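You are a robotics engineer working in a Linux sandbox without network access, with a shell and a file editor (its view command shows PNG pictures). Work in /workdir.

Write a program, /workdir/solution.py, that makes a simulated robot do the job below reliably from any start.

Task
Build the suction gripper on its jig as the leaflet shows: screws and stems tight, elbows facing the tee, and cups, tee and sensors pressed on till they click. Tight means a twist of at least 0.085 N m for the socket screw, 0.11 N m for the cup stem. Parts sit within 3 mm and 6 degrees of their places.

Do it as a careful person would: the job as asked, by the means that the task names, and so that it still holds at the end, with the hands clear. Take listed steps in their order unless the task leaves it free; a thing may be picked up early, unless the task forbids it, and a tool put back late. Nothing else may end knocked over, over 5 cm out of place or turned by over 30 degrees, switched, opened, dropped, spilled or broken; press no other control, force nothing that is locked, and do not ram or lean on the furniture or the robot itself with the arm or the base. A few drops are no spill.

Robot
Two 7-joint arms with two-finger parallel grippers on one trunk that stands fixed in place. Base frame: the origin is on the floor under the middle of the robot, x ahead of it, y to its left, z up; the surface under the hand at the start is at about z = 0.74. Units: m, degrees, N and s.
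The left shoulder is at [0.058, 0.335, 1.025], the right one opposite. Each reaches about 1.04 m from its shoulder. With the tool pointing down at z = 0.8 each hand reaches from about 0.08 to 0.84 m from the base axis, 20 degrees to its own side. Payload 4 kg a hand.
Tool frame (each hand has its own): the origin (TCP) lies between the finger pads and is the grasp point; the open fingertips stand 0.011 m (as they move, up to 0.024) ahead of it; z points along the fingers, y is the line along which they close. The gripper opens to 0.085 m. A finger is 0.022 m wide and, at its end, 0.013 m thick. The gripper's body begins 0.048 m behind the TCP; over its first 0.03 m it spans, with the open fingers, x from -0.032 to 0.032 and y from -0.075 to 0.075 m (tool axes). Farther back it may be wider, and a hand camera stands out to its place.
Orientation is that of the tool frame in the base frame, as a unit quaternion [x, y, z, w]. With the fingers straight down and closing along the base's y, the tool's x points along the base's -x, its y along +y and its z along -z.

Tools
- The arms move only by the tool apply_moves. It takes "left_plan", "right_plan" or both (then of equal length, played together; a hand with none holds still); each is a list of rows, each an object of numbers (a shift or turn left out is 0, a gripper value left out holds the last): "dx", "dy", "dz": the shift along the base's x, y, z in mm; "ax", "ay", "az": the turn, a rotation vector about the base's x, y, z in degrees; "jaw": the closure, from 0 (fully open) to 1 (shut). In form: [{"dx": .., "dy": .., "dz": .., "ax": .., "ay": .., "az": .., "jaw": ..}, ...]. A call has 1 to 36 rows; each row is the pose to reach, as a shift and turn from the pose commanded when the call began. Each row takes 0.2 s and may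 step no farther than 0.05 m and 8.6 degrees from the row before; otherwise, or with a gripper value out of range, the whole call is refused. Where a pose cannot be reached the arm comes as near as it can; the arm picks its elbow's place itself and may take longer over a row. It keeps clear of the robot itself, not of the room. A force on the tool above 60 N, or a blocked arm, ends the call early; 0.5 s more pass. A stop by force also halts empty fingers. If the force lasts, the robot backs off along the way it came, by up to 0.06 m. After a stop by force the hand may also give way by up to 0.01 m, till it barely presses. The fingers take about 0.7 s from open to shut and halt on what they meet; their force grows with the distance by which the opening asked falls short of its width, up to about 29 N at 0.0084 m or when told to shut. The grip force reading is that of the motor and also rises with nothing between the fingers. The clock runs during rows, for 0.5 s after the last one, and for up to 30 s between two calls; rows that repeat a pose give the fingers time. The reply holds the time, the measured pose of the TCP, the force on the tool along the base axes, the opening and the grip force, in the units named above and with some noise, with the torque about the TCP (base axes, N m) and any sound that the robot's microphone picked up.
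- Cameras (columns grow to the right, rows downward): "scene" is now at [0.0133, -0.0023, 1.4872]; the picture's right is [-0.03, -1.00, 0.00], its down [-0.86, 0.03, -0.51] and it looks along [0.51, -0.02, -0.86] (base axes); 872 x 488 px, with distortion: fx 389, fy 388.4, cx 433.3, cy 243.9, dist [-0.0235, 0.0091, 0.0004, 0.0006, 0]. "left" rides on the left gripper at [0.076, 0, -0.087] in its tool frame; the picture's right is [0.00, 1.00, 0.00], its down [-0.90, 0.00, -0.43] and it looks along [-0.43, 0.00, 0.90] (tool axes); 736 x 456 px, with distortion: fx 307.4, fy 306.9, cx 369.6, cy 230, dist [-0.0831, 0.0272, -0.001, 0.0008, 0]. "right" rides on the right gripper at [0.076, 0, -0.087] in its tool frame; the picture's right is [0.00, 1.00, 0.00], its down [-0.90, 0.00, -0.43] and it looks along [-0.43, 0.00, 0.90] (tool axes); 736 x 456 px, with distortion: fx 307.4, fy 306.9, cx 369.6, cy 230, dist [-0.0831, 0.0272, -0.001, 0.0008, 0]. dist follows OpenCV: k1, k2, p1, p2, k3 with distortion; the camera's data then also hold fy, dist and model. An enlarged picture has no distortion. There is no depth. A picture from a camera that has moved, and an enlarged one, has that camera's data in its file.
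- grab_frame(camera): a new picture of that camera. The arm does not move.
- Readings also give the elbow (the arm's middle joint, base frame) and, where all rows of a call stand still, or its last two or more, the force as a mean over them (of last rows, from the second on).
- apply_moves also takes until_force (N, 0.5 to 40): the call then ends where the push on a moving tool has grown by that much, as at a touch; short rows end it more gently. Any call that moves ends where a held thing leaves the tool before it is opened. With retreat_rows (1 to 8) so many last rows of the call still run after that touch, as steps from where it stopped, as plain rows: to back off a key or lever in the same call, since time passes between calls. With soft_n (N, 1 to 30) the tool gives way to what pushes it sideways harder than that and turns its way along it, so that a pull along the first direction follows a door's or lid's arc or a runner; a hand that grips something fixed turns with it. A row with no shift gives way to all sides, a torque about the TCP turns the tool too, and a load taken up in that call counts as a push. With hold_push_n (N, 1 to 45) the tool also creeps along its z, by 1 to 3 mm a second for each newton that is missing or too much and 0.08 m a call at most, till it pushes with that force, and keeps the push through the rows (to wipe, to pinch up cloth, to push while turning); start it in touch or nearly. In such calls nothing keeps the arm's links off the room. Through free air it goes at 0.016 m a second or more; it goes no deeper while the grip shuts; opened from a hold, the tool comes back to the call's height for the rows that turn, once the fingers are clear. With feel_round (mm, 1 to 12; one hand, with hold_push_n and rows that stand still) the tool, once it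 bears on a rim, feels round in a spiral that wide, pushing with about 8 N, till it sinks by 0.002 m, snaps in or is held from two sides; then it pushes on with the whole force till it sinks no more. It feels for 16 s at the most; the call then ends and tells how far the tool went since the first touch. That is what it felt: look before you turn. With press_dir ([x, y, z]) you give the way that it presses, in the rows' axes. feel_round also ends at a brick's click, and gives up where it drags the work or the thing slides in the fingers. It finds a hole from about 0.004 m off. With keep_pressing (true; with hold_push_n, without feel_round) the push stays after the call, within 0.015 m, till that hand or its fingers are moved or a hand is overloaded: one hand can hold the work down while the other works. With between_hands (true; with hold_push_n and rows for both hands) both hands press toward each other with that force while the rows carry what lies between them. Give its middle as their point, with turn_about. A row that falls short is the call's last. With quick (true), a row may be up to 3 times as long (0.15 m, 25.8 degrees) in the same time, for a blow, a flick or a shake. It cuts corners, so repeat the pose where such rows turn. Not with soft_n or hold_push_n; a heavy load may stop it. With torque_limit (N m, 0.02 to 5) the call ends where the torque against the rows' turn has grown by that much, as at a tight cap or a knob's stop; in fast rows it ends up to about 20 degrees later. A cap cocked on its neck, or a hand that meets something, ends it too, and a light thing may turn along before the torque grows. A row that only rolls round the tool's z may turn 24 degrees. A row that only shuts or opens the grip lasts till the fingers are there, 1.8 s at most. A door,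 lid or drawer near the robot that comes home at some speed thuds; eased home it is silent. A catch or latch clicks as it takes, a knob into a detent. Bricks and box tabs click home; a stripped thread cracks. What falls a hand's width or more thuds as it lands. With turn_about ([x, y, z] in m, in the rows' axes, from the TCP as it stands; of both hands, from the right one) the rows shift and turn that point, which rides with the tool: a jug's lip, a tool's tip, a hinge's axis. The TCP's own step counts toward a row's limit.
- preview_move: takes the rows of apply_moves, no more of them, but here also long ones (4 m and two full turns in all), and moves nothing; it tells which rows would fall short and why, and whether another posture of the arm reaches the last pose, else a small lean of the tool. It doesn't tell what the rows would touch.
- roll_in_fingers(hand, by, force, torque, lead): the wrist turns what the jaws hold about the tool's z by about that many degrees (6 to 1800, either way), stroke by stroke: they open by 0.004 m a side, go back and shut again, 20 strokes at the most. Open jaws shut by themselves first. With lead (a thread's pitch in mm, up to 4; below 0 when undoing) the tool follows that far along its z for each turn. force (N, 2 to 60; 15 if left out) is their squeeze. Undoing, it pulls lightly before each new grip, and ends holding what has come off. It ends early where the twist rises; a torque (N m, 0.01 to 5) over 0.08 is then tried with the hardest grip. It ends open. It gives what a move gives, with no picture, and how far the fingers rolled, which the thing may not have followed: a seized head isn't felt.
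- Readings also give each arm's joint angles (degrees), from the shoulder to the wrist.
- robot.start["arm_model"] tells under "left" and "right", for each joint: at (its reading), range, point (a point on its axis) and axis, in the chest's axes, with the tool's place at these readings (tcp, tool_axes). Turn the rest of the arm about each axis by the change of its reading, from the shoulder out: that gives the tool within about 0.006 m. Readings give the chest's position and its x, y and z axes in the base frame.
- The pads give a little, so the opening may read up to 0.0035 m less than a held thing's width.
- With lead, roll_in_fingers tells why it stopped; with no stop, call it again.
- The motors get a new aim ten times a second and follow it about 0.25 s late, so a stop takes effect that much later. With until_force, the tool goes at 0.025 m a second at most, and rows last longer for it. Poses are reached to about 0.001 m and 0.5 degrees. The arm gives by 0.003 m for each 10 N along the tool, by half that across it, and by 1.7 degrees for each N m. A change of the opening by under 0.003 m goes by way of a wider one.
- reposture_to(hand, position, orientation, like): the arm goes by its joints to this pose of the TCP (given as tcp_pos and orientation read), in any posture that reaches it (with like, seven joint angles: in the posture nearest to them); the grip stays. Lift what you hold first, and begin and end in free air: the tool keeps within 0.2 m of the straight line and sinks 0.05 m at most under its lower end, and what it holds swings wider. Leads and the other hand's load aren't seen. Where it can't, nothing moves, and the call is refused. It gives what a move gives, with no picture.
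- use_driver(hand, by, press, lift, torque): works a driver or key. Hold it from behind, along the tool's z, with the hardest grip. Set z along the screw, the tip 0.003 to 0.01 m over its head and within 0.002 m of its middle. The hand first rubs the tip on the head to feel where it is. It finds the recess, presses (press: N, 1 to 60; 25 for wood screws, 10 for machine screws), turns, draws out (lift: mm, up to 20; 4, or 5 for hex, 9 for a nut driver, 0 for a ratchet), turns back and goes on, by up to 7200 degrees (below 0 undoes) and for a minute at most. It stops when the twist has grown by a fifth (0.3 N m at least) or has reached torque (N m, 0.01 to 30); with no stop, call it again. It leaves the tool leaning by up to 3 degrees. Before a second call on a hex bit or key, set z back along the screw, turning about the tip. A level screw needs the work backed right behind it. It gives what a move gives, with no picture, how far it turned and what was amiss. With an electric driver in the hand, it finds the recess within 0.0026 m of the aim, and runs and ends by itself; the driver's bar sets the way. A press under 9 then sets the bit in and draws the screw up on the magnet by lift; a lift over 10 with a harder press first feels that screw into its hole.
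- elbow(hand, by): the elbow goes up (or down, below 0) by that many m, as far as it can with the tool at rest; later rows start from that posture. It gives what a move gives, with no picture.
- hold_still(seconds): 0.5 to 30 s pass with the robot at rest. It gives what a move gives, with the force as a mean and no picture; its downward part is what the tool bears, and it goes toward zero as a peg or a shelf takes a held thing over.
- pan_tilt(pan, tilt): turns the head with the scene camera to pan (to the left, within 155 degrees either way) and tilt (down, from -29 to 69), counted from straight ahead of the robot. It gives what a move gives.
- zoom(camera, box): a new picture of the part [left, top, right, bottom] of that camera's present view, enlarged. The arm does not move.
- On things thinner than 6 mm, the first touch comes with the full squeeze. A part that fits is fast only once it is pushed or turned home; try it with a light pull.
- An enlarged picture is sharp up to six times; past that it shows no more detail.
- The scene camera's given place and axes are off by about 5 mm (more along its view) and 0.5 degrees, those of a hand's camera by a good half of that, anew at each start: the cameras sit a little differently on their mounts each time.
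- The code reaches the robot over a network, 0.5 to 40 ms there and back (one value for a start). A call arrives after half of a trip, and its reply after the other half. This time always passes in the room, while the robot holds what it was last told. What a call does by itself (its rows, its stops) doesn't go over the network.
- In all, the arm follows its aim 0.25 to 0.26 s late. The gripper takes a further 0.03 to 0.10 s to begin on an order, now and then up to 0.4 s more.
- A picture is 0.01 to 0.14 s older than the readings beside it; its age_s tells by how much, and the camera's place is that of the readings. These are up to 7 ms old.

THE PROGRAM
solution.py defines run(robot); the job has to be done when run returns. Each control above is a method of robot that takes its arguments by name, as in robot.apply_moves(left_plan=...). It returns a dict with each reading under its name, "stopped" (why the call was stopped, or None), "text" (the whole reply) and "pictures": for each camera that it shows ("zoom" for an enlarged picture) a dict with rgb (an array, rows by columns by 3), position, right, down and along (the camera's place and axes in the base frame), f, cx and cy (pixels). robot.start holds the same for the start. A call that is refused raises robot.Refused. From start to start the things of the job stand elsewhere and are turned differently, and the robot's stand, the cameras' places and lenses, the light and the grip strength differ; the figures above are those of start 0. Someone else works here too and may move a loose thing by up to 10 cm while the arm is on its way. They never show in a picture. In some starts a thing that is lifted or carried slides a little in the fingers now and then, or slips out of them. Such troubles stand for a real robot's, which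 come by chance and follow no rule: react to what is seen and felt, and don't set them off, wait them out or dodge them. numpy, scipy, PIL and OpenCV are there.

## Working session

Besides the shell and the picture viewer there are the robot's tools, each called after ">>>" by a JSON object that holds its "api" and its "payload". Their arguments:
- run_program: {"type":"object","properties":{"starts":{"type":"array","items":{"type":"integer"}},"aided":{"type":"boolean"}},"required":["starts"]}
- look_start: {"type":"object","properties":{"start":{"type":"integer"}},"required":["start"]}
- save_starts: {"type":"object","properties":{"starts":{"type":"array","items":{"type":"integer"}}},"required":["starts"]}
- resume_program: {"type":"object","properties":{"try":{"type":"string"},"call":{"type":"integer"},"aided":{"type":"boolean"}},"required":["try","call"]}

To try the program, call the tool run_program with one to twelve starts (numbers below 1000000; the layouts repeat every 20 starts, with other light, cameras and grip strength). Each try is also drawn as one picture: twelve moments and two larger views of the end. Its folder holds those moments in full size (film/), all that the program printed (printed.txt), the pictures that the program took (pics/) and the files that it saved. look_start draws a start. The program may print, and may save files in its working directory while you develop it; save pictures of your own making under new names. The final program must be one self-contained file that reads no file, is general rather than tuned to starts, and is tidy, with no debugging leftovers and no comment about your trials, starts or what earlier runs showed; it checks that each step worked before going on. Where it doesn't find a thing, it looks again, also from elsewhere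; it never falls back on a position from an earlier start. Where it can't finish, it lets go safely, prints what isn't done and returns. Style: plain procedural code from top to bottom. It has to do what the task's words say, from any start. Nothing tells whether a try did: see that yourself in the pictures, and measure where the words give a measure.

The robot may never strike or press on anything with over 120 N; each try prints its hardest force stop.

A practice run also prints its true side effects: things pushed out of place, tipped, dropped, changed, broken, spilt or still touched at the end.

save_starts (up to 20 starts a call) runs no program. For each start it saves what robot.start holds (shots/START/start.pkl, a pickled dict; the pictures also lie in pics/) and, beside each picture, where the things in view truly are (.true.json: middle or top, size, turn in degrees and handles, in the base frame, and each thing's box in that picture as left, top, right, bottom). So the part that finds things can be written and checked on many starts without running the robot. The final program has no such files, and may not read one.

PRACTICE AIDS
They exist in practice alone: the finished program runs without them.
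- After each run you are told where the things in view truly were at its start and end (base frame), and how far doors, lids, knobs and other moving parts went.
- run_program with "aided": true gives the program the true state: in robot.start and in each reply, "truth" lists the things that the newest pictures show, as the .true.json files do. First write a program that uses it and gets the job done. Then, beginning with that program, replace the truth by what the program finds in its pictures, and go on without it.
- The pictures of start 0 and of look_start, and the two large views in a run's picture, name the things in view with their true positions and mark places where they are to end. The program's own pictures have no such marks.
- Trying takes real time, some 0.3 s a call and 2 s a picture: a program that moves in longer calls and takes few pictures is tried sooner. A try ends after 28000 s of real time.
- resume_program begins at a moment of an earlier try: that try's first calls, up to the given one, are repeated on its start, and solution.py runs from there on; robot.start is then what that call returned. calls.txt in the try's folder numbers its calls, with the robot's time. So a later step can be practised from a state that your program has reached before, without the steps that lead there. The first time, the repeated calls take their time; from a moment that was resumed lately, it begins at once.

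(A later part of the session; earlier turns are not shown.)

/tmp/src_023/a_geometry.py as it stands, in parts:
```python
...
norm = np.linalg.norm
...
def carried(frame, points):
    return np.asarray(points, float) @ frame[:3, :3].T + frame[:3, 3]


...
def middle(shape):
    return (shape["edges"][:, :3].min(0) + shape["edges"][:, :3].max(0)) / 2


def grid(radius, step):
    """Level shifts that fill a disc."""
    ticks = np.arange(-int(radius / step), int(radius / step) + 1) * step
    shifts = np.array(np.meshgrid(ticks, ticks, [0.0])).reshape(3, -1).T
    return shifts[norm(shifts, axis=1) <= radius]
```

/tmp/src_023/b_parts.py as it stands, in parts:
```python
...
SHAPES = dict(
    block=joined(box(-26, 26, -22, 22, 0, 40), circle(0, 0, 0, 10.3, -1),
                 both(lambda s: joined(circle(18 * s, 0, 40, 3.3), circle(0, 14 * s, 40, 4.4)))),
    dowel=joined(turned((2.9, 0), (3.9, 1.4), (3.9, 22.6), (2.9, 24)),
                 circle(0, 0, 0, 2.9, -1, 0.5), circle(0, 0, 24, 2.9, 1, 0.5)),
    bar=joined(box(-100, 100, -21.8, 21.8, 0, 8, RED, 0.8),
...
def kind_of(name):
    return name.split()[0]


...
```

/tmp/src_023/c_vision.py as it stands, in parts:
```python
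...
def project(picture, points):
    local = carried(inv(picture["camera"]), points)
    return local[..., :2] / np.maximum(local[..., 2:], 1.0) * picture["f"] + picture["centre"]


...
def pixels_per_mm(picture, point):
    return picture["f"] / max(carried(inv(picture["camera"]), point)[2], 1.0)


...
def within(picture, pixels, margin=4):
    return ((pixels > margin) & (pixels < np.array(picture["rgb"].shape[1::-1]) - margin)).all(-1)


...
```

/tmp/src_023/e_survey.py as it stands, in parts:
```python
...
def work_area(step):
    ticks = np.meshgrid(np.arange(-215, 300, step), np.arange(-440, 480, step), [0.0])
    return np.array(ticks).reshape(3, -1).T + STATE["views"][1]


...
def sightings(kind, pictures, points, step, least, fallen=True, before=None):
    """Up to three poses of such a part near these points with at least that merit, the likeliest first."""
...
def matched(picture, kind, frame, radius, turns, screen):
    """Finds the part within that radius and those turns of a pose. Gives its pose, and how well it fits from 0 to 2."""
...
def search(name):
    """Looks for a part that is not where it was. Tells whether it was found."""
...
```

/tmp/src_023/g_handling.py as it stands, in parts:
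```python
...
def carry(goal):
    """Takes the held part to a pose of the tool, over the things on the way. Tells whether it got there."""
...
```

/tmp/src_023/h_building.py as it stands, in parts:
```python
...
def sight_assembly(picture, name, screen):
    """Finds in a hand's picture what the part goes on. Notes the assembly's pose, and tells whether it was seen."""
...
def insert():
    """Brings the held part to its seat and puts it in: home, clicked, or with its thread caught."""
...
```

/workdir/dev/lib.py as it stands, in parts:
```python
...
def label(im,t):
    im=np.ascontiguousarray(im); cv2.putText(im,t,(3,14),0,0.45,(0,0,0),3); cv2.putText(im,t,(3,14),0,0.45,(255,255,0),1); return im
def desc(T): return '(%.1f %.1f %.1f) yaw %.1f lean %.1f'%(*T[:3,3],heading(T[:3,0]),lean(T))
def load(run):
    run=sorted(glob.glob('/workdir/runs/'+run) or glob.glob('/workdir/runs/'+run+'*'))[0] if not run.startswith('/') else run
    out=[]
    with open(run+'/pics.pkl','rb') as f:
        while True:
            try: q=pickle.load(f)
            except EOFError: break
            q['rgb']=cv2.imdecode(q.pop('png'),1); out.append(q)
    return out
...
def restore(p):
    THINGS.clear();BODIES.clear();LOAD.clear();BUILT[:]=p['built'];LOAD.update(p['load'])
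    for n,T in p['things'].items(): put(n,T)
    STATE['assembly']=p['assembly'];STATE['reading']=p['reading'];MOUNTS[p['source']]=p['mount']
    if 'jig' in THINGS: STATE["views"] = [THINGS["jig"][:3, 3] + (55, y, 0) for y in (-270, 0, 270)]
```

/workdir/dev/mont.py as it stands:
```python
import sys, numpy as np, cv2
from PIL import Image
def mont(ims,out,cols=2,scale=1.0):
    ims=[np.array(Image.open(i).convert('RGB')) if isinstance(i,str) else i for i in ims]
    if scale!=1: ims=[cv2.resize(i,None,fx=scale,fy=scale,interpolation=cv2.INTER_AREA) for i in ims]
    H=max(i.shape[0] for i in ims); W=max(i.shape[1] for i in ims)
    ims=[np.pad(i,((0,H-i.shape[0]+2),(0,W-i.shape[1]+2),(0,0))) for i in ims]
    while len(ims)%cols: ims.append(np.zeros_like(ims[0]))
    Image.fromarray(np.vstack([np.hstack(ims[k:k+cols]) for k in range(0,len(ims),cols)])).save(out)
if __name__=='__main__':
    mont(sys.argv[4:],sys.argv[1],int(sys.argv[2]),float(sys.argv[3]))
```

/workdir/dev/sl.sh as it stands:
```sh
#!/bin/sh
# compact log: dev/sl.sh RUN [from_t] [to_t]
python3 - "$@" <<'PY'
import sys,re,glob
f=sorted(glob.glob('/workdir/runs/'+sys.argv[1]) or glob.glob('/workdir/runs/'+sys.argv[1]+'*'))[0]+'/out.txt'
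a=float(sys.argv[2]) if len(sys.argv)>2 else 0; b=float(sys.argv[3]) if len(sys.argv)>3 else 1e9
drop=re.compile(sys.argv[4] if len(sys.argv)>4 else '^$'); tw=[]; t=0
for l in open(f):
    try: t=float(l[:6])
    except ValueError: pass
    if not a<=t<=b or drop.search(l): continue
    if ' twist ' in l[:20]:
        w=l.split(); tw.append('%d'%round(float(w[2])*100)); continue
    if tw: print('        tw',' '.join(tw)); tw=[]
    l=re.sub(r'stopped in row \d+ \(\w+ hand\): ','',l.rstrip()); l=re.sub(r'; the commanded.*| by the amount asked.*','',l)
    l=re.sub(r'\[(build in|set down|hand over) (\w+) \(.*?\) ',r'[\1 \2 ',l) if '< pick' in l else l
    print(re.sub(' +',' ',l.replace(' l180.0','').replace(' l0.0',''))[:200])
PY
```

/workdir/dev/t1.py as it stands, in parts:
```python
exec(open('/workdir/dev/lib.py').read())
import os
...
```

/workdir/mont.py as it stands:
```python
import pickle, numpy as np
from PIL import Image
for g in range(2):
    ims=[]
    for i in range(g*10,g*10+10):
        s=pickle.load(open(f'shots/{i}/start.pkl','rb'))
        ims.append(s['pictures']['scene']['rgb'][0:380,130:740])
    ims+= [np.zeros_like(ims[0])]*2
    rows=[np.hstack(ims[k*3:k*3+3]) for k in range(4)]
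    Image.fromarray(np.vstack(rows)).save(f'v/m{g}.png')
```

```bash
cd /workdir && python3 - <<'EOF'
import sys; sys.path.insert(0,'dev')
from lib import *
P=load('023_start24')
for p in P[60:72]:
    t=[x for x in p['truth'] or [] if 'block' in x['name'] or 'jig' in x['name']]
    r=p['reading']
    print(p['n'],p['tag'],p['source'],round(r['clock']),[(x['name'][-5:],np.round(np.array(x['centre'])*1000).tolist(),x['yaw']) for x in t],'L',np.round(np.array(r['left_tcp_pos'])*1000),np.round(r['left_joint angles']))
EOF
grep -n " ! \|Refus" runs/023_start24/out.txt | awk '$2>1230 && $2<1300' | cut -c1-200; sed -n 1,3p runs/023_start24/calls.txt | cut -c1-200; awk 'NR>=580 && NR<=597' runs/023_start24/calls.txt | cut -c1-170
```

```text
60 sightings_from_hand left 1184 [('block', [410.0, 50.0, 802.0], -92.0)] L [330.  59. 940.] [  9.  25. -50. 106.  22.  59. 112.]
61 overview scene 1212 [('block', [410.0, 50.0, 802.0], -92.0)] L [370. 449. 980.] [-74.  19. -67. 110.  19.  64. 150.]
62 overview scene 1212 [('block', [410.0, 50.0, 802.0], -92.0)] L [370. 449. 980.] [-74.  19. -67. 110.  19.  64. 150.]
63 overview scene 1212 [('block', [410.0, 50.0, 802.0], -92.0)] L [370. 449. 980.] [-74.  19. -67. 110.  19.  64. 150.]
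64 examine left 1230 [('block', [410.0, 50.0, 802.0], -92.0)] L [328.  84. 940.] [  3.  23. -53. 109.  22.  58. 115.]
65 examine left 1237 [('block', [410.0, 50.0, 802.0], -92.0)] L [383.  30. 940.] [ 17.  29. -38.  95.  20.  62.  29.]
66 look left 1255 [('block', [410.0, 50.0, 802.0], -92.0)] L [353.  87. 813.] [ 25.  42. -50. 136.  96.  57.  31.]
67 examine right 1286 [('block', [401.0, 274.0, 811.0], 13.0)] L [370. 450. 980.] [-74.  18. -66. 110.  19.  64. 150.]
68 examine right 1293 [('block', [402.0, 281.0, 812.0], 14.0)] L [370. 450. 980.] [-74.  18. -66. 110.  19.  64. 150.]
69 look right 1309 [('block', [402.0, 281.0, 812.0], 14.0)] L [370. 450. 980.] [-74.  18. -66. 110.  19.  64. 150.]
70 view_of right 1321 [('block', [402.0, 281.0, 812.0], 14.0)] L [370. 450. 980.] [-74.  18. -66. 110.  19.  64. 150.]
71 view_of right 1331 [('block', [402.0, 281.0, 812.0], 14.0)] L [370. 450. 980.] [-74.  18. -66. 110.  19.  64. 150.]
1 1.1 s hold_still
2 4.5 s reposture_to
3 5.2 s apply_moves
580 1254.6 s apply_moves
581 1254.6 s zoom
582 1255.7 s apply_moves
583 1257.6 s apply_moves
584 1258.7 s apply_moves
585 1262.5 s apply_moves
586 1270.5 s apply_moves
587 1271.6 s apply_moves
588 1272.8 s apply_moves
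589 1273.7 s apply_moves
590 1274.4 s apply_moves
591 1275.1 s apply_moves
592 1283.2 s reposture_to
593 1285.1 s reposture_to
594 1286.0 s apply_moves
595 1286.0 s zoom
596 1287.0 s apply_moves
597 1292.3 s reposture_to
```

```bash
cd /workdir
dev/sl.sh 023_start17 600 1010 'fit |< carry.*True|sightings|> search|< search|> examine' | sed -E 's/choose_grip (bar|\w+ [12]) \[.*\] = /choose = /' | cut -c1-150 | head -48
```

```text
 604.3 < examine = True (537.5 64.3 756.0 y106.4) TRUE [-0.5, 0.7, 0.0] y-74.0 t0 55s
 604.3 < choose = [build in left (537.5 64.3 779.4 y-73.6) 43.60 14]
 638.8 < look left bar = True (536.9 64.8 756.0 y106.3) TRUE [0.1, 0.2, -0.0] y-74.0 t0
 643.6 < pick bar [build in left 43.60 14] = True
 644.9 > insert #277
 649.6 FORCED drop bar at (36.0 -96.6 72.0 y8.9)
 649.6 < carry (359.8 -0.6 866.5 y-90.0) = False
 649.6 < insert = False
 697.2 < examine = True (489.9 45.5 747.5 y-77.8 l20.0) TRUE [-1.6, -0.2, -0.2] y-77.0 t4 53s
 697.2 < choose = [set down left (488.6 45.2 768.3 y-77.8) 43.71 14]
 731.7 < look left bar = True (490.5 45.3 747.5 y-78.0 l20.0) TRUE [-2.2, -0.1, -0.2] y-77.0 t4
 736.6 < pick bar [set down left 43.71 14] = True
 737.9 > set_down #301
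 755.4 < examine = True (489.4 43.8 756.0 y102.0) TRUE [-0.4, 2.2, -9.0] y-78.0 t4 191s
 755.4 < set_down = True 192s
 755.4 < choose = [build in left (48
 789.9 < look left bar = True (491.3 42.7 756.0 y102.7) TRUE [-2.3, 3.3, -9.0] y-78.0 t4
 796.5 < pick bar [build in left 43.60 14] = False
 844.1 < examine = True (490.8 41.7 756.0 y101.8) TRUE [-0.8, 4.3, -9.0] y-78.0 t5 54s
 844.1 < choose_grip bar [[build in left (535.2 64.5 779.4 y-73.7) 43.60 14] [build in left (537.5 64.3 779.4 y-73.6) 43.60 14] [set down left (488.6 
 887.4 < look left bar = True (489.4 54.7 756.0 y102.2) TRUE [0.6, -8.7, -9.0] y-78.0 t5
 889.1 < pick bar [build in left 43.60 14] = False
 889.1 < choose_grip bar [[build in left (535.2 64.5 779.4 y-73.7) 43.60 14] [build in left (537.5 64.3 779.4 y-73.6) 43.60 14] [set down left (488.6 
 893.5 < look left bar = True (489.9 50.7 756.0 y102.2) TRUE [0.1, -4.7, -9.0] y-78.0 t5
 900.3 < pick bar [build in left 43.60 14] = False
 956.9 < examine = True (494.2 46.0 756.0 y101.8) TRUE [-0.2, 1.0, -9.0] y-78.0 t19 48s
 956.9 < choose_grip bar [[build in left (535.2 64.5 779.4 y-73.7) 43.60 14] [build in left (537.5 64.3 779.4 y-73.6) 43.60 14] [set down left (488.6 
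 991.4 < look left bar = True (496.9 34.6 756.0 y103.9) TRUE [-2.9, 12.4, -9.0] y-78.0 t19
 992.9 < pick bar [set down left 43.60 14] = False
 992.9 < choose_grip bar [[build in left (535.2 64.5 779.4 y-73.7) 43.60 14] [build in left (537.5 64.3 779.4 y-73.6) 43.60 14] [set down left (488.6 
1006.1 < look left bar = False (496.9 34.6 756.0 y103.9) TRUE [-2.9, 12.4, -9.0] y-78.0 t19
1007.8 < pick bar [build in left 43.60 14] = False
```

```bash
cd /workdir && cat > dev/rl.sh <<'EOF'
#!/bin/sh
# recovery log: dev/rl.sh RUN t0 t1 [n]
/workdir/dev/sl.sh $1 $2 $3 'fit |< carry.*True|sightings|> search|< search|> examine|> insert|> set_down|< set_down|measure_load|sight_assembly.*True|push_down|< inspect' | sed -E 's/choose_grip (bar|block|tee|\w+ [12]) .*\] = /choose /; s/choose_grip (bar|block|tee|\w+ [12]) .*/choose .../; s/< //; s/\.[0-9]+//g' | cut -c1-140 | head -${4:-30}
EOF
chmod +x dev/rl.sh; sed -i 's/log(.<.,fname,\*(() if enter else a\[:3\])/log("<",fname,*(() if enter else a[:1] if fname=="choose_grip" else a[:3])/' dev/hooks.py; dev/rl.sh 023_start20 630 900 14; echo; dev/rl.sh 023_start25 90 430 22; echo; dev/rl.sh 023_start27 600 900 14
```

```text
 637 > build_in #280 bar
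 637 choose [build in left (560 35 779 y-108) 43 14]
 644 look left bar = True (561 35 756 y71) TRUE [-0, 0, -0] y-108 t0
 649 pick bar [build in left 43 14] = True
 656 FORCED drop bar at (-1 -17 102 y-1 l0)
 656 carry (409 50 866 y-90) = False
 656 insert = False
 658 sight_assembly pic73 bar . = False
 658 seen_on_assembly pic73 bar = None seat (409 50 822 y90) TRUE [46, -0, -66] y-92 t0
 665 seen_on_assembly pic74 bar = None seat (409 50 822 y90) TRUE [46, -0, -66] y-92 t0
 760 examine = True (456 49 756 y87) TRUE [-0, 0, -0] y-92 t0 48s
 760 choose [set down left (459 134 778 y-92) 43 14]
 795 look left bar = True (456 49 756 y87) TRUE [-0, 0, -0] y-92 t0
 800 pick bar [set down left 43 14] = True

 93 pick dowel 2 [build in left 7 14] = True
 102 insert = True
 104 seen_on_assembly pic19 dowel 2 = (446 0 808 y91 l0) seat (446 0 810 y91) TRUE [-0, -0, 0] y-44 t0
 104 build_in = True
 104 > build_in #69 bar
 104 choose [build in right (595 -71 779 y83) 43 14]
 123 look right bar = True (599 -71 756 y82) TRUE [-0, -1, 0] y-97 t0
 127 pick bar [build in right 43 14] = True
 132 ! #80 right (456 3 873 y91 l179) F [-9, 0, 7] op 10 the held thing left the tool one
 132 carry (460 1 866 y91) = False
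 132 insert = False
 135 seen_on_assembly pic21 bar = None seat (460 1 822 y91) TRUE [-82, -9, -70] y-117 t11
 148 seen_on_assembly pic22 bar = None seat (460 1 822 y91) TRUE [-82, -9, -70] y-117 t11
 197 examine = True (379 -7 752 y-117 l9) TRUE [-0, -0, -0] y-117 t11 48s
 197 choose [set down right (357 -47 773 y62) 44 7]
 246 look right bar = True (379 -7 752 y-117 l9) TRUE [-0, -0, -0] y-117 t11
 251 pick bar [set down right 44 7] = True
 277 examine = True (377 -7 753 y-115 l10) TRUE [-0, 0, -1] y-115 t11 155s
 277 choose [set down right (347 -87 776 y64) 25 14]
 325 look right bar = True (378 -6 753 y-115 l10) TRUE [-1, -0, -1] y-115 t11
 332 pick bar [set down right 25 14] = False
 387 examine = True (368 -0 753 y-123 l8) TRUE [0, 0, -3] y-124 t10 45s

 603 hand_over = True
 610 ! #273 right (447 0 857 y29 l179) F [-0, -0, 0] op 8 force
 613 insert = True
 614 seen_on_assembly pic55 dowel 2 = (446 1 809 y88 l0) seat (446 0 810 y88) TRUE [-0, -0, 0] y155 t180
 614 build_in = True 9s
 614 > build_in #277 bar
 614 choose [build in left (617 14 779 y-88) 43 14]
 633 look left bar = True (619 15 756 y91) TRUE [-0, -1, 0] y-88 t0
 637 pick bar [build in left 43 14] = True
 644 FORCED drop bar at (-0 0 103 y-1 l0)
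 644 carry (460 0 866 y-91) = False
 644 insert = False
 646 seen_on_assembly pic57 bar = None seat (460 0 822 y88) TRUE [103, 1, -82] y-83 t0
 653 seen_on_assembly pic58 bar = None seat (460 -0 822 y88) TRUE [103, 2, -82] y-83 t0
```

```bash
cd /workdir
t=$(grep "build_in.*sensor 1" runs/023_start18/out.txt | cut -c1-6); dev/rl.sh 023_start18 $t 2700 60 | grep -v "seen_on\|choose\|  *look" | head -44; echo; tail -12 runs/023_start23/out.txt | cut -c1-170
```

```text
1537 build_in = True
1537 > build_in #699 sensor 1
1550 pick sensor 1 [build in left 11 14] = True
1558 FORCED drop sensor 1 at (-68 -0 155 y-33 l2)
1558 carry (357 10 897 y-76 l177) = False
1558 insert = False
1808 examine = True (658 232 745 y-100 l90) TRUE [0, 0, 0] y-6 t90 5s
1823 pick sensor 1 [set down left 11 14] = True
1847 examine = True (484 213 746 y93 l90) TRUE [-0, 0, 0] y-7 t90 9s
1866 pick sensor 1 [hand over left 11 14] = True
1867 > hand_over #836
1895 ! #841 right (458 -141 878 y179 l135) F [1, -1, 0] op 26 force
1913 hand_over = False
1917 ! #846 left (445 -97 772 y90 l179) F [0, -0, 0] op 11 force
1947 examine = True (445 -78 746 y-90 l90) TRUE [-0, -0, 0] y179 t90 10s
1965 pick sensor 1 [hand over right 11 14] = True
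1967 > hand_over #866
1970 ! #867 right (433 -108 792 y44 l168) F [-0, 0, -0] op 0 the held thing left the tool one
1970 carry (399 -139 856 y-90 l135) = False
1970 hand_over = False
2005 examine = True (442 -87 746 y-110 l90) TRUE [-0, -0, 0] y160 t90 4s
2018 pick sensor 1 [hand over right 11 14] = True
2019 > hand_over #892
2049 hand_over = True
2056 ! #905 left (356 11 885 y-76 l177) F [0, -0, 0] op 11 force
2058 FAILED sensor 1
2064 ! #908 left (355 -97 778 y-31 l125) F [0, 0, 0] op 11 force
2090 examine = True (303 -99 746 y-1 l90) TRUE [0, 0, 0] y88 t90 13s
2110 > build_in #924 sensor 2
2126 pick sensor 2 [build in left 11 14] = True
2133 FORCED drop sensor 2 at (122 -10 107 y-151 l2)
2133 carry (362 190 897 y-76 l177) = False
2133 insert = False
2160 examine = False
2212 examine = False 12s
2244 examine = False 5s
2628 examine = False
2654 FAILED sensor 2
2657 end block dowel 1 dowel 2 bar screw 1 screw 2 stem 1 stem 2 elbow 1 elbow 2 spacer 1 spacer 2 cup 1 cup 2 tee

 767.1     fit matched pic66 (597.0 -111.4 742.5 y82.9 l91.1) 1.23
 767.1     fit matched pic65 (596.8 -116.7 740.0 y0.1 l0.0) -0.12
 767.1     fit matched pic66 (596.7 -117.3 740.0 y0.0 l0.0) 1.04
 767.1     fit matched pic65 (597.6 -116.7 739.6 y-0.4 l1.1) -0.13
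 767.1     fit matched pic66 (596.8 -117.4 739.6 y-0.0 l1.1) 1.07
 767.1     fit matched pic65 (600.1 -120.7 743.9 y0.8 l90.0) 0.27
 767.1     fit matched pic66 (600.6 -119.4 743.9 y-1.6 l90.0) 0.69
 767.1     fit matched pic65 (598.0 -118.9 742.9 y-2.5 l88.3) 0.29
 767.1     fit matched pic66 (600.6 -119.4 742.9 y-3.0 l88.3) 0.72
 767.1  < examine = True (594.9 -112.9 743.9 y-131.3 l90.0) TRUE [1.5, -0.1, 0.1] y177.0 t90 3s
 767.1 < set_down = True 3s
 776.6 end block dowel 1
```

```bash
cd /workdir && grep -v "fit \|sightings" runs/023_start23/out.txt | tail -12 | cut -c1-150; tail -22 runs/023_start23/calls.txt | head -12 | tr '\n' ';'; python3 - <<'EOF'
import sys; sys.path.insert(0,'dev')
from lib import *
ims=[]
for run,word,pos in (('023_start18','sensor',(372,210,755)),('023_start19','tee',(403,61,774)),('023_start21','stem',(476,-2,759)),('023_start26','tee',None),('023_start26','sensor',(504,175,751)),('023_start20','pin',(404,50,826))):
    P=load(run)
    if pos is None: pos=[np.array(t['centre'])*1000 for p in P for t in p['truth'] or [] if word in t['name']][-1]
    pos=np.array(pos,float); best=[]
    for p in P:
        t=[t for t in p['truth'] or [] if word in t['name'] and norm(np.array(t['centre'])*1000-pos)<6]
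        if t and p['source']!='scene' and within(p,project(p,pos),40): best.append((pixels_per_mm(p,pos),p['n'],t[0]))
    best.sort(key=lambda b:-b[0]); print(run,word,pos,[b[1] for b in best],best[0][2]['tilt'] if best else None)
    for b in best[:1]:
        p=P[b[1]]; c=project(p,pos); k=300/(110*b[0])
        ims.append(label(cv2.warpAffine(p['rgb'],np.array([[k,0,150-c[0]*k],[0,k,150-c[1]*k]]),(300,300)),run[-2:]+' '+word+' pic%d'%b[1]))
while len(ims)%3: ims.append(ims[0]*0)
cv2.imwrite('v.png',np.vstack([np.hstack(ims[i:i+3]) for i in range(0,len(ims),3)])[...,::-1])
EOF
```

```text
 686.0   < look left dowel 2 = True (565.6 271.2 757.9 y-12.3 l90.0) TRUE [0.3, -0.5, 0.1] y-96.0 t90 
 689.9  < pick dowel 2 [hand over left (567.0 272.4 778.8 y-5.5 l180.0) 7.80 14] = True 
 691.3  > hand_over #305
 696.9   < carry (550.5 -123.4 844.4 y90.0 l135.0) = True 
 734.3  < hand_over = True 
 734.3  > insert #314
 737.7 > set_down #315
 741.0  < carry (595.5 -148.5 778.2 y-93.7 l130.0) = True 
 744.9  > examine #319 dowel 2 [596.6, -127.6, 748.0] 30
 767.1  < examine = True (594.9 -112.9 743.9 y-131.3 l90.0) TRUE [1.5, -0.1, 0.1] y177.0 t90 3s
 767.1 < set_down = True 3s
 776.6 end block dowel 1
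308 714.7 s apply_moves;309 717.0 s apply_moves;310 718.1 s apply_moves;311 719.1 s apply_moves;312 720.6 s apply_moves;313 721.5 s apply_moves;314 734.3 s reposture_to;315 737.7 s apply_moves;316 741.0 s apply_moves;317 742.9 s apply_moves;318 743.8 s apply_moves;319 744.9 s apply_moves;023_start18 sensor [372. 210. 755.] [165, 166, 163, 164, 161, 168, 157, 192, 167, 162, 170, 169, 174] 63
023_start19 tee [403.  61. 774.] [] None
023_start21 stem [476.  -2. 759.] [106, 107, 104, 108, 103, 112, 105] 46Traceback (most recent call last):
  File "<stdin>", line 6, in <module>
IndexError: list index out of range
```

View /workdir/v.png

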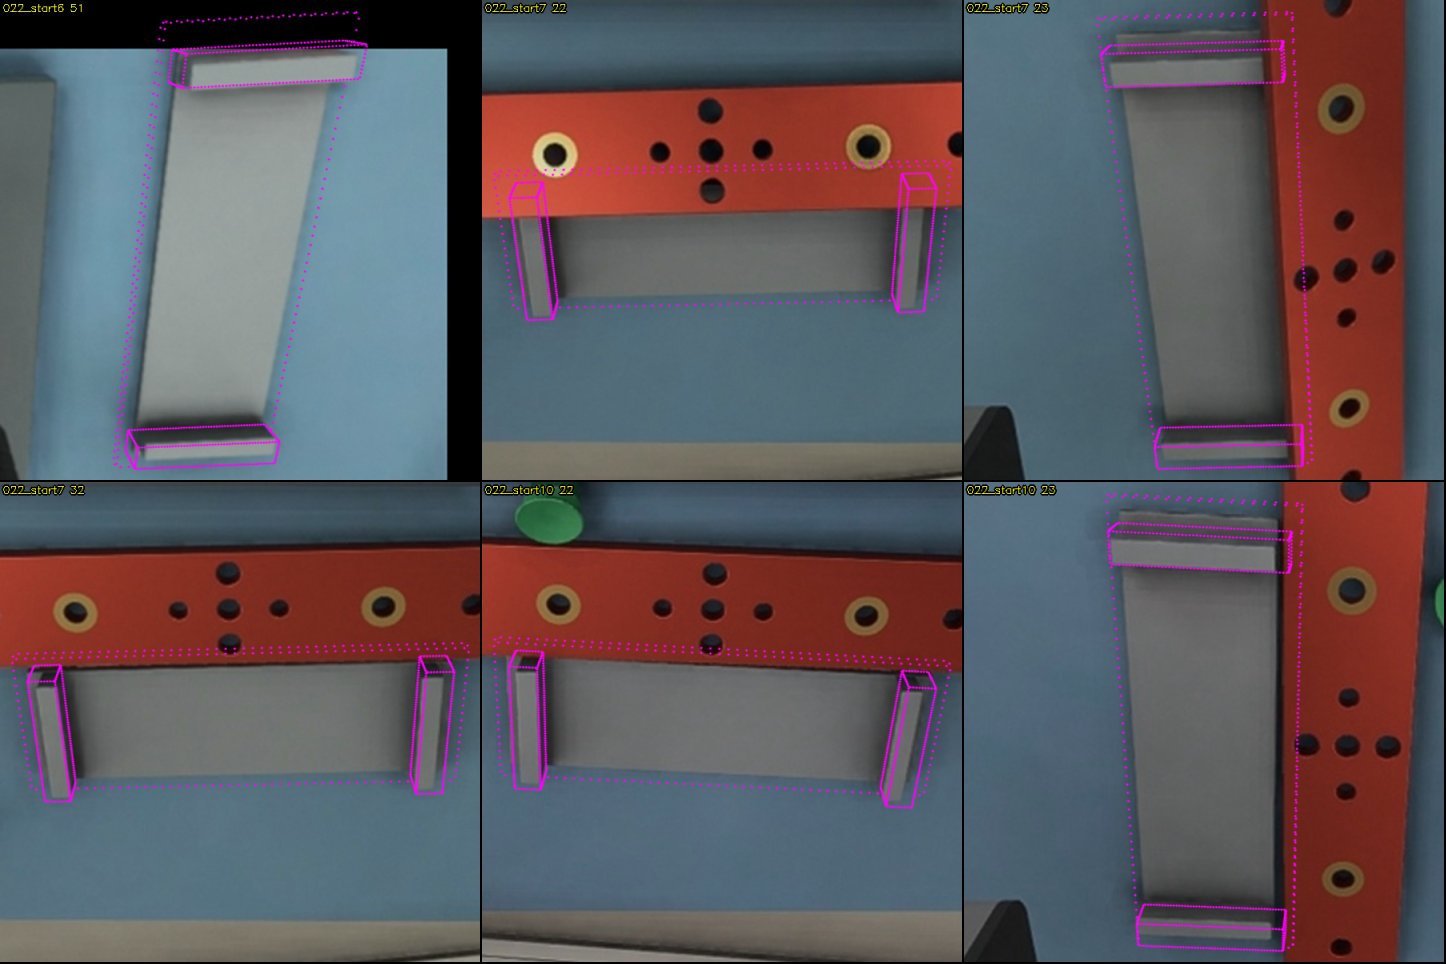

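```bash
cd /workdir && cat > dev/crop.py <<'EOF'
# dev/crop.py run:x,y,z[:pic[:span]] ... -> v.png crops round a point
import sys; sys.path.insert(0,'/workdir/dev')
from lib import *
ims=[]; C={}
for a in sys.argv[1:]:
    w=a.split(':'); P=C.setdefault(w[0],None) or load(w[0]); C[w[0]]=P; pos=np.array(w[1].split(','),float)
    p=P[int(w[2])]; c=project(p,pos); k=300/(float(w[3] if len(w)>3 else 110)*pixels_per_mm(p,pos))
    ims.append(label(cv2.warpAffine(p['rgb'],np.array([[k,0,150-c[0]*k],[0,k,150-c[1]*k]]),(300,300)),w[0][-2:]+' pic%s %s'%(w[2],p['tag'][:9])))
while len(ims)%4: ims.append(ims[0]*0)
cv2.imwrite('/workdir/v.png',np.vstack([np.hstack(ims[i:i+4]) for i in range(0,len(ims),4)])[...,::-1])
EOF
for s in 19 26; do grep -A40 "build_in.* tee" runs/023_start$s/out.txt | grep "FORCED\|sightings\|examine" | cut -c1-130 | head -5; done; grep "nogrip" runs/023_start2[067]/out.txt | cut -c6-100; grep -B12 "nogrip" runs/023_start26/out.txt | grep -o "pic[0-9]*" | tail -2;  grep -B12 "nogrip dowel" runs/023_start20/out.txt | grep -o "pic[0-9]*" | head -2; python3 - <<'EOF'
import json,glob
for s in (19,26):
    print(glob.glob('/workdir/runs/023_start%d/*'%s)[:8] if s==19 else '')
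EOF
```

```text
1957.7    FORCED drop tee at (47.9 -34.5 153.5 y-133.8 l0.2)
1963.4     sightings [pic141]
2001.1     sightings [pic142 pic143 pic144]
2001.1     sightings [pic142 pic143 pic144]
2036.6     sightings [pic145]
1347.1    FORCED drop tee at (173.2 -61.9 24.3 y-46.6 l0.2)
1361.6     sightings [pic86]
1396.2     sightings [pic87 pic88 pic89] 0.10 (522.1 169.8 747.0 y-102.2 l90.0)
1396.2   > examine #626 tee [504.5, 173.6, 747.0]
1434.9      sightings [pic90] 0.17 (521.4 167.9 747.0 y-102.8 l90.0)
023_start20/out.txt: 430.1  nogrip dowel 2 (148.7 -288.6 4.7 y-78.9 l93.8)
023_start20/out.txt: 484.7  nogrip dowel 2 (148.8 -288.6 4.7 y-79.1 l93.8)
023_start20/out.txt: 544.5  nogrip dowel 2 (150.5 -260.0 3.9 y-78.5 l90.0)
023_start20/out.txt: 626.7  nogrip dowel 2 (135.0 -290.7 3.9 y96.6 l90.0)
023_start20/out.txt:1541.5  nogrip bar (-3.1 -45.7 16.0 y-1.9 l0.0)
023_start26/out.txt:2306.7  nogrip sensor 1 (156.7 -23.9 4.9 y-33.9 l88.0)
023_start27/out.txt:1227.4  nogrip bar (12.1 -100.9 0.0 y6.2 l0.0)
pic140
pic141
pic46
pic45
['/workdir/runs/023_start19/film', '/workdir/runs/023_start19/calls.txt', '/workdir/runs/023_start19/solution.py', '/workdir/runs/023_start19/pics.pkl', '/workdir/runs/023_start19/printed.txt', '/workdir/runs/023_start19/out.txt', '/workdir/runs/023_start19/pics', '/workdir/runs/023_start19/film.png']
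```

```bash
cd /workdir && grep -A60 "build_in.*dowel 2" runs/023_start20/out.txt | grep "FORCED\|sightings\|examine\|seen_on" | cut -c1-120 | head -5; python3 dev/crop.py 023_start18:372,210,755:165 023_start18:372,210,755:166 023_start19:403,61,774:141:140 023_start19:403,61,774:143:140 023_start21:476,-2,759:106 023_start21:476,-2,759:107 023_start26:521,168,747:90 023_start26:521,168,747:91 023_start26:504,175,751:140 023_start26:504,175,751:141 023_start20:404,50,826:35 023_start20:699,199,745:45
```

```text
 378.5    FORCED drop dowel 2 at (0.4 13.7 91.3 y-164.7 l0.1)
 380.4      fit match seen_on_assembly 0.11
 380.4      fit seen_on_assembly [pic38] share 0.37
 380.4   < seen_on_assembly pic38 dowel 2 = None seat (395.4 50.3 810.0 y90.2 l0.0) TRUE [8.6, -0.3, 4.0] y-142.0 t90 
 385.9      fit match seen_on_assembly 0.17
```

View /workdir/v.png

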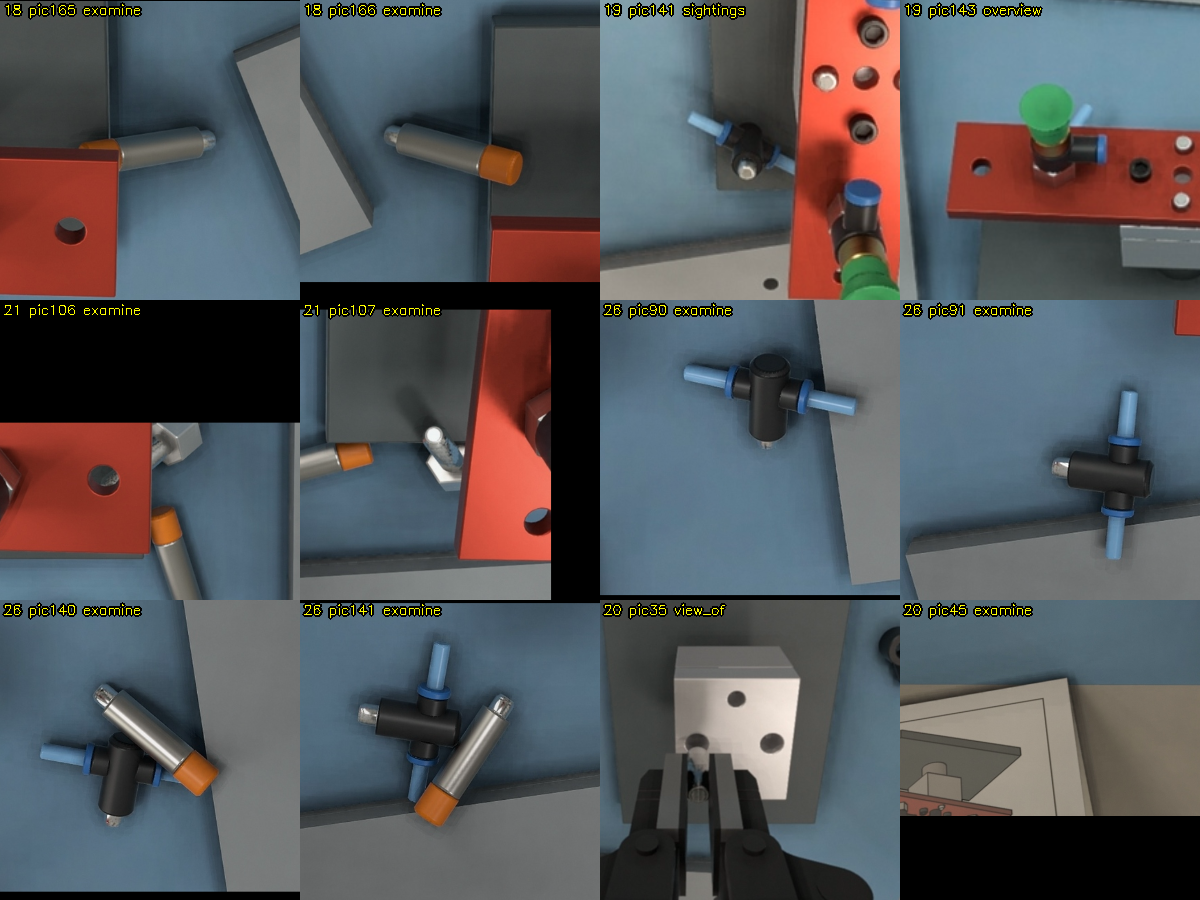

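```bash
cd /workdir
python3 dev/crop.py 023_start24:396,-230,746:69:50 023_start24:299,-132,746:59:50 023_start24:299,-132,746:50:420 023_start24:299,-132,746:51:420 023_start20:404,50,826:38:90 023_start20:404,50,826:39:90 023_start20:404,50,826:40:90 023_start20:404,50,826:42:90
```

```text
(no output)
```

View /workdir/v.png

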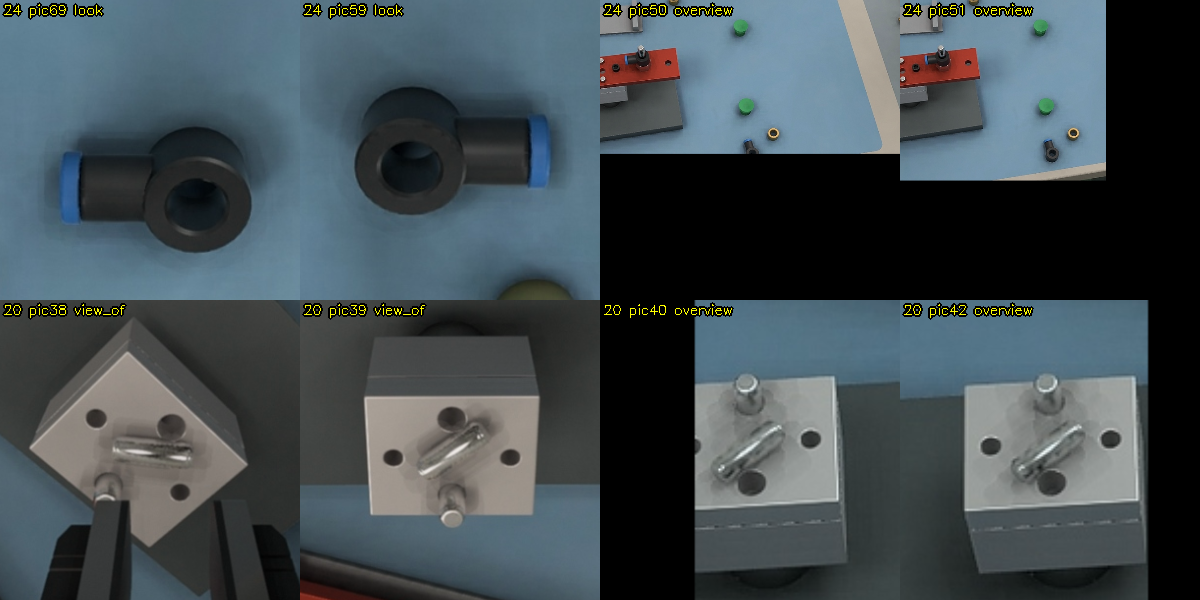

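```bash
cd /workdir && cat > dev/ds.py <<'EOF'
# dataset of searches/examines from runs -> /tmp/ds.pkl
import sys,re; sys.path.insert(0,'/workdir/dev')
from lib import *
EX=[];DET=[]
for run in sorted(glob.glob('/workdir/runs/02[2-9]_*')):
    P=load(run); txt=open(run+'/out.txt').read().splitlines(); name=None; first=[p for p in P if p['tag']=='overview'][:3]
    for p in first: p['camera']=P[-1]['scene_mount']@p['camera']
    def truths(p,name):
        w={'dowel':'pin'}.get(kind_of(name),kind_of(name))
        ts=[t for t in p['truth'] or [] if t['name'].endswith(w)]
        known=[carried(T,middle(SHAPES[kind_of(n)])) for n,T in p['things'].items() if kind_of(n)==kind_of(name)]
        return [t for t in ts if all(norm(np.array(t['centre'])*1000-k)>8 for k in known)]
    cur=None
    for l in txt:
        m=re.search(r'> build_in #\d+ (.*)',l)
        if m: name=m[1].strip()
        m=re.search(r'> examine #(\d+) (\w+(?: \d)?) \[(.*?)\] ?(\d+)?',l)
        if m:
            ps=[p for p in P if p['tag']=='examine' and p['call']>int(m[1])][:2]
            cur=dict(run=run.split('/')[-1],name=m[2],point=np.array(m[3].split(','),float),radius=int(m[4] or 20),pics=ps)
            continue
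        if '< examine' in l and cur:
            t=float(l[:6]); cur['pics']=[p for p in cur['pics'] if p['reading']['clock']<=t+.1]; cur['old']=l.split('=')[1].strip()[:90]
            if cur['pics']:
                ts=sorted([t for p in cur['pics'] for t in truths(p,cur['name'])],key=lambda t:norm((np.array(t['centre'])*1000-cur['point'])[:2]))
                cur['truth']=ts[0] if ts and norm((np.array(ts[0]['centre'])*1000-cur['point'])[:2])<60 else None; EX.append(cur)
            cur=None
        m=re.search(r'sightings \[(.*?)\]',l)
        if m and cur is None and name:
            ps=[P[int(x[3:])] for x in m[1].split()]
            if DET and DET[-1]['pics'][0] is ps[0]: continue
            ts=[t for p in ps for t in truths(p,name) if within(p,project(p,np.array(t['centre'])*1000))]
            if ts: DET.append(dict(run=run.split('/')[-1],name=name,pics=ps,truths=ts,before=first if len(ps)==3 else None))
pickle.dump((EX,DET),open('/tmp/ds.pkl','wb')); print(len(EX),sum(e['truth'] is not None for e in EX),len(DET),sum(len(d['pics'])==3 for d in DET))
EOF
python3 dev/ds.py; ls -la /tmp/ds.pkl; free -g | head -2; python3 - <<'EOF'
import sys; sys.path.insert(0,'/workdir/dev')
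from lib import *
EX,DET=pickle.load(open('/tmp/ds.pkl','rb'))
d=[d for d in DET if d['run']=='023_start20' and d['name']=='dowel 2'][0]; restore(d['pics'][0]); print([p['n'] for p in d['pics']],d['truths'][0]['centre'])
pt=np.array(d['truths'][0]['centre'])*1000
for bf in (d['before'],None): print([(round(s,2),desc(f)) for s,f in sightings('dowel',d['pics'],work_area(2.5),2.5,0.1,before=bf)])
print([(round(s,2),desc(f)) for s,f in sightings('dowel',d['pics'],pt+grid(10,2.5),2.5,0.0)])
EOF
```

```text
250 213 302 67
-rw-r--r-- 1 agent agent 1068113804 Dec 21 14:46 /tmp/ds.pkl
               total        used        free      shared  buff/cache   available
Mem:               3           0           2           0           1           3
[40, 41, 42] [0.404, 0.05, 0.826]
[(np.float64(0.12), '(416.1 196.9 757.9) yaw -56.5 lean 90.0')]
[(np.float64(0.28), '(681.5 185.1 743.9) yaw -68.0 lean 90.0'), (np.float64(0.25), '(506.5 522.3 743.9) yaw -81.7 lean 90.0'), (np.float64(0.22), '(344.8 -41.1 743.9) yaw 93.2 lean 90.0')]
[(np.float64(0.11), '(406.5 39.0 825.9) yaw 116.6 lean 90.0')]
```

```bash
cd /workdir && python3 - <<'EOF'
s=open('dev/ds.py').read()
s=s.replace("P=load(run); txt","P=load(run,True); txt").replace("within(p,project(p,np.array(t['centre'])*1000))","(abs(project(p,np.array(t['centre'])*1000)/p['size']-.5)<.5).all()")
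open('dev/ds.py','w').write(s)
s=open('dev/lib.py').read()
s=s.replace("def load(run):","def opened(q): return dict(q,rgb=cv2.imdecode(q['png'],1))\ndef load(run,packed=False):").replace("q['rgb']=cv2.imdecode(q.pop('png'),1); out.append(q)","q['size']=np.array(cv2.imdecode(q['png'],1).shape[1::-1]); out.append(q if packed else opened(q))")
open('dev/lib.py','w').write(s)
EOF
python3 dev/ds.py; ls -la /tmp/ds.pkl; python3 - <<'EOF'
import sys; sys.path.insert(0,'/workdir/dev')
from lib import *
EX,DET=pickle.load(open('/tmp/ds.pkl','rb')); ims=[]; seen=set()
print(collections.Counter(kind_of(d['name']) for d in DET)); print(collections.Counter((kind_of(d['name']),d['truth'] is not None) for d in EX))
for d in DET:
    if kind_of(d['name'])!='dowel': continue
    pos=np.array(d['truths'][0]['centre'])*1000; key=(d['run'],tuple(pos//5),len(d['pics']))
    if key in seen: continue
    seen.add(key)
    p=min(d['pics'],key=lambda p:abs(project(p,pos)/p['size']-.5).max()); p=opened(p); c=project(p,pos); k=150/(50*pixels_per_mm(p,pos))
    ims.append(label(cv2.warpAffine(p['rgb'],np.array([[k,0,75-c[0]*k],[0,k,75-c[1]*k]]),(150,150),flags=cv2.INTER_CUBIC),'%s %d %s %.1f'%(d['run'][-2:],p['n'],p['source'][0],pixels_per_mm(p,pos))))
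while len(ims)%8: ims.append(ims[0]*0)
cv2.imwrite('v.png',np.vstack([np.hstack(ims[i:i+8]) for i in range(0,len(ims),8)])[...,::-1])
EOF
```

```text
250 213 306 68
-rw-r--r-- 1 agent agent 89193257 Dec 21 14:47 /tmp/ds.pkl
Counter({'bar': 72, 'sensor': 63, 'spacer': 33, 'elbow': 29, 'screw': 27, 'dowel': 26, 'stem': 24, 'cup': 20, 'block': 12})
Counter({('bar', True): 66, ('elbow', True): 25, ('sensor', True): 24, ('dowel', False): 22, ('spacer', True): 19, ('dowel', True): 19, ('screw', True): 18, ('cup', True): 15, ('stem', True): 14, ('block', True): 13, ('spacer', False): 5, ('stem', False): 3, ('tee', False): 2, ('elbow', False): 2, ('bar', False): 1, ('block', False): 1, ('cup', False): 1})
```

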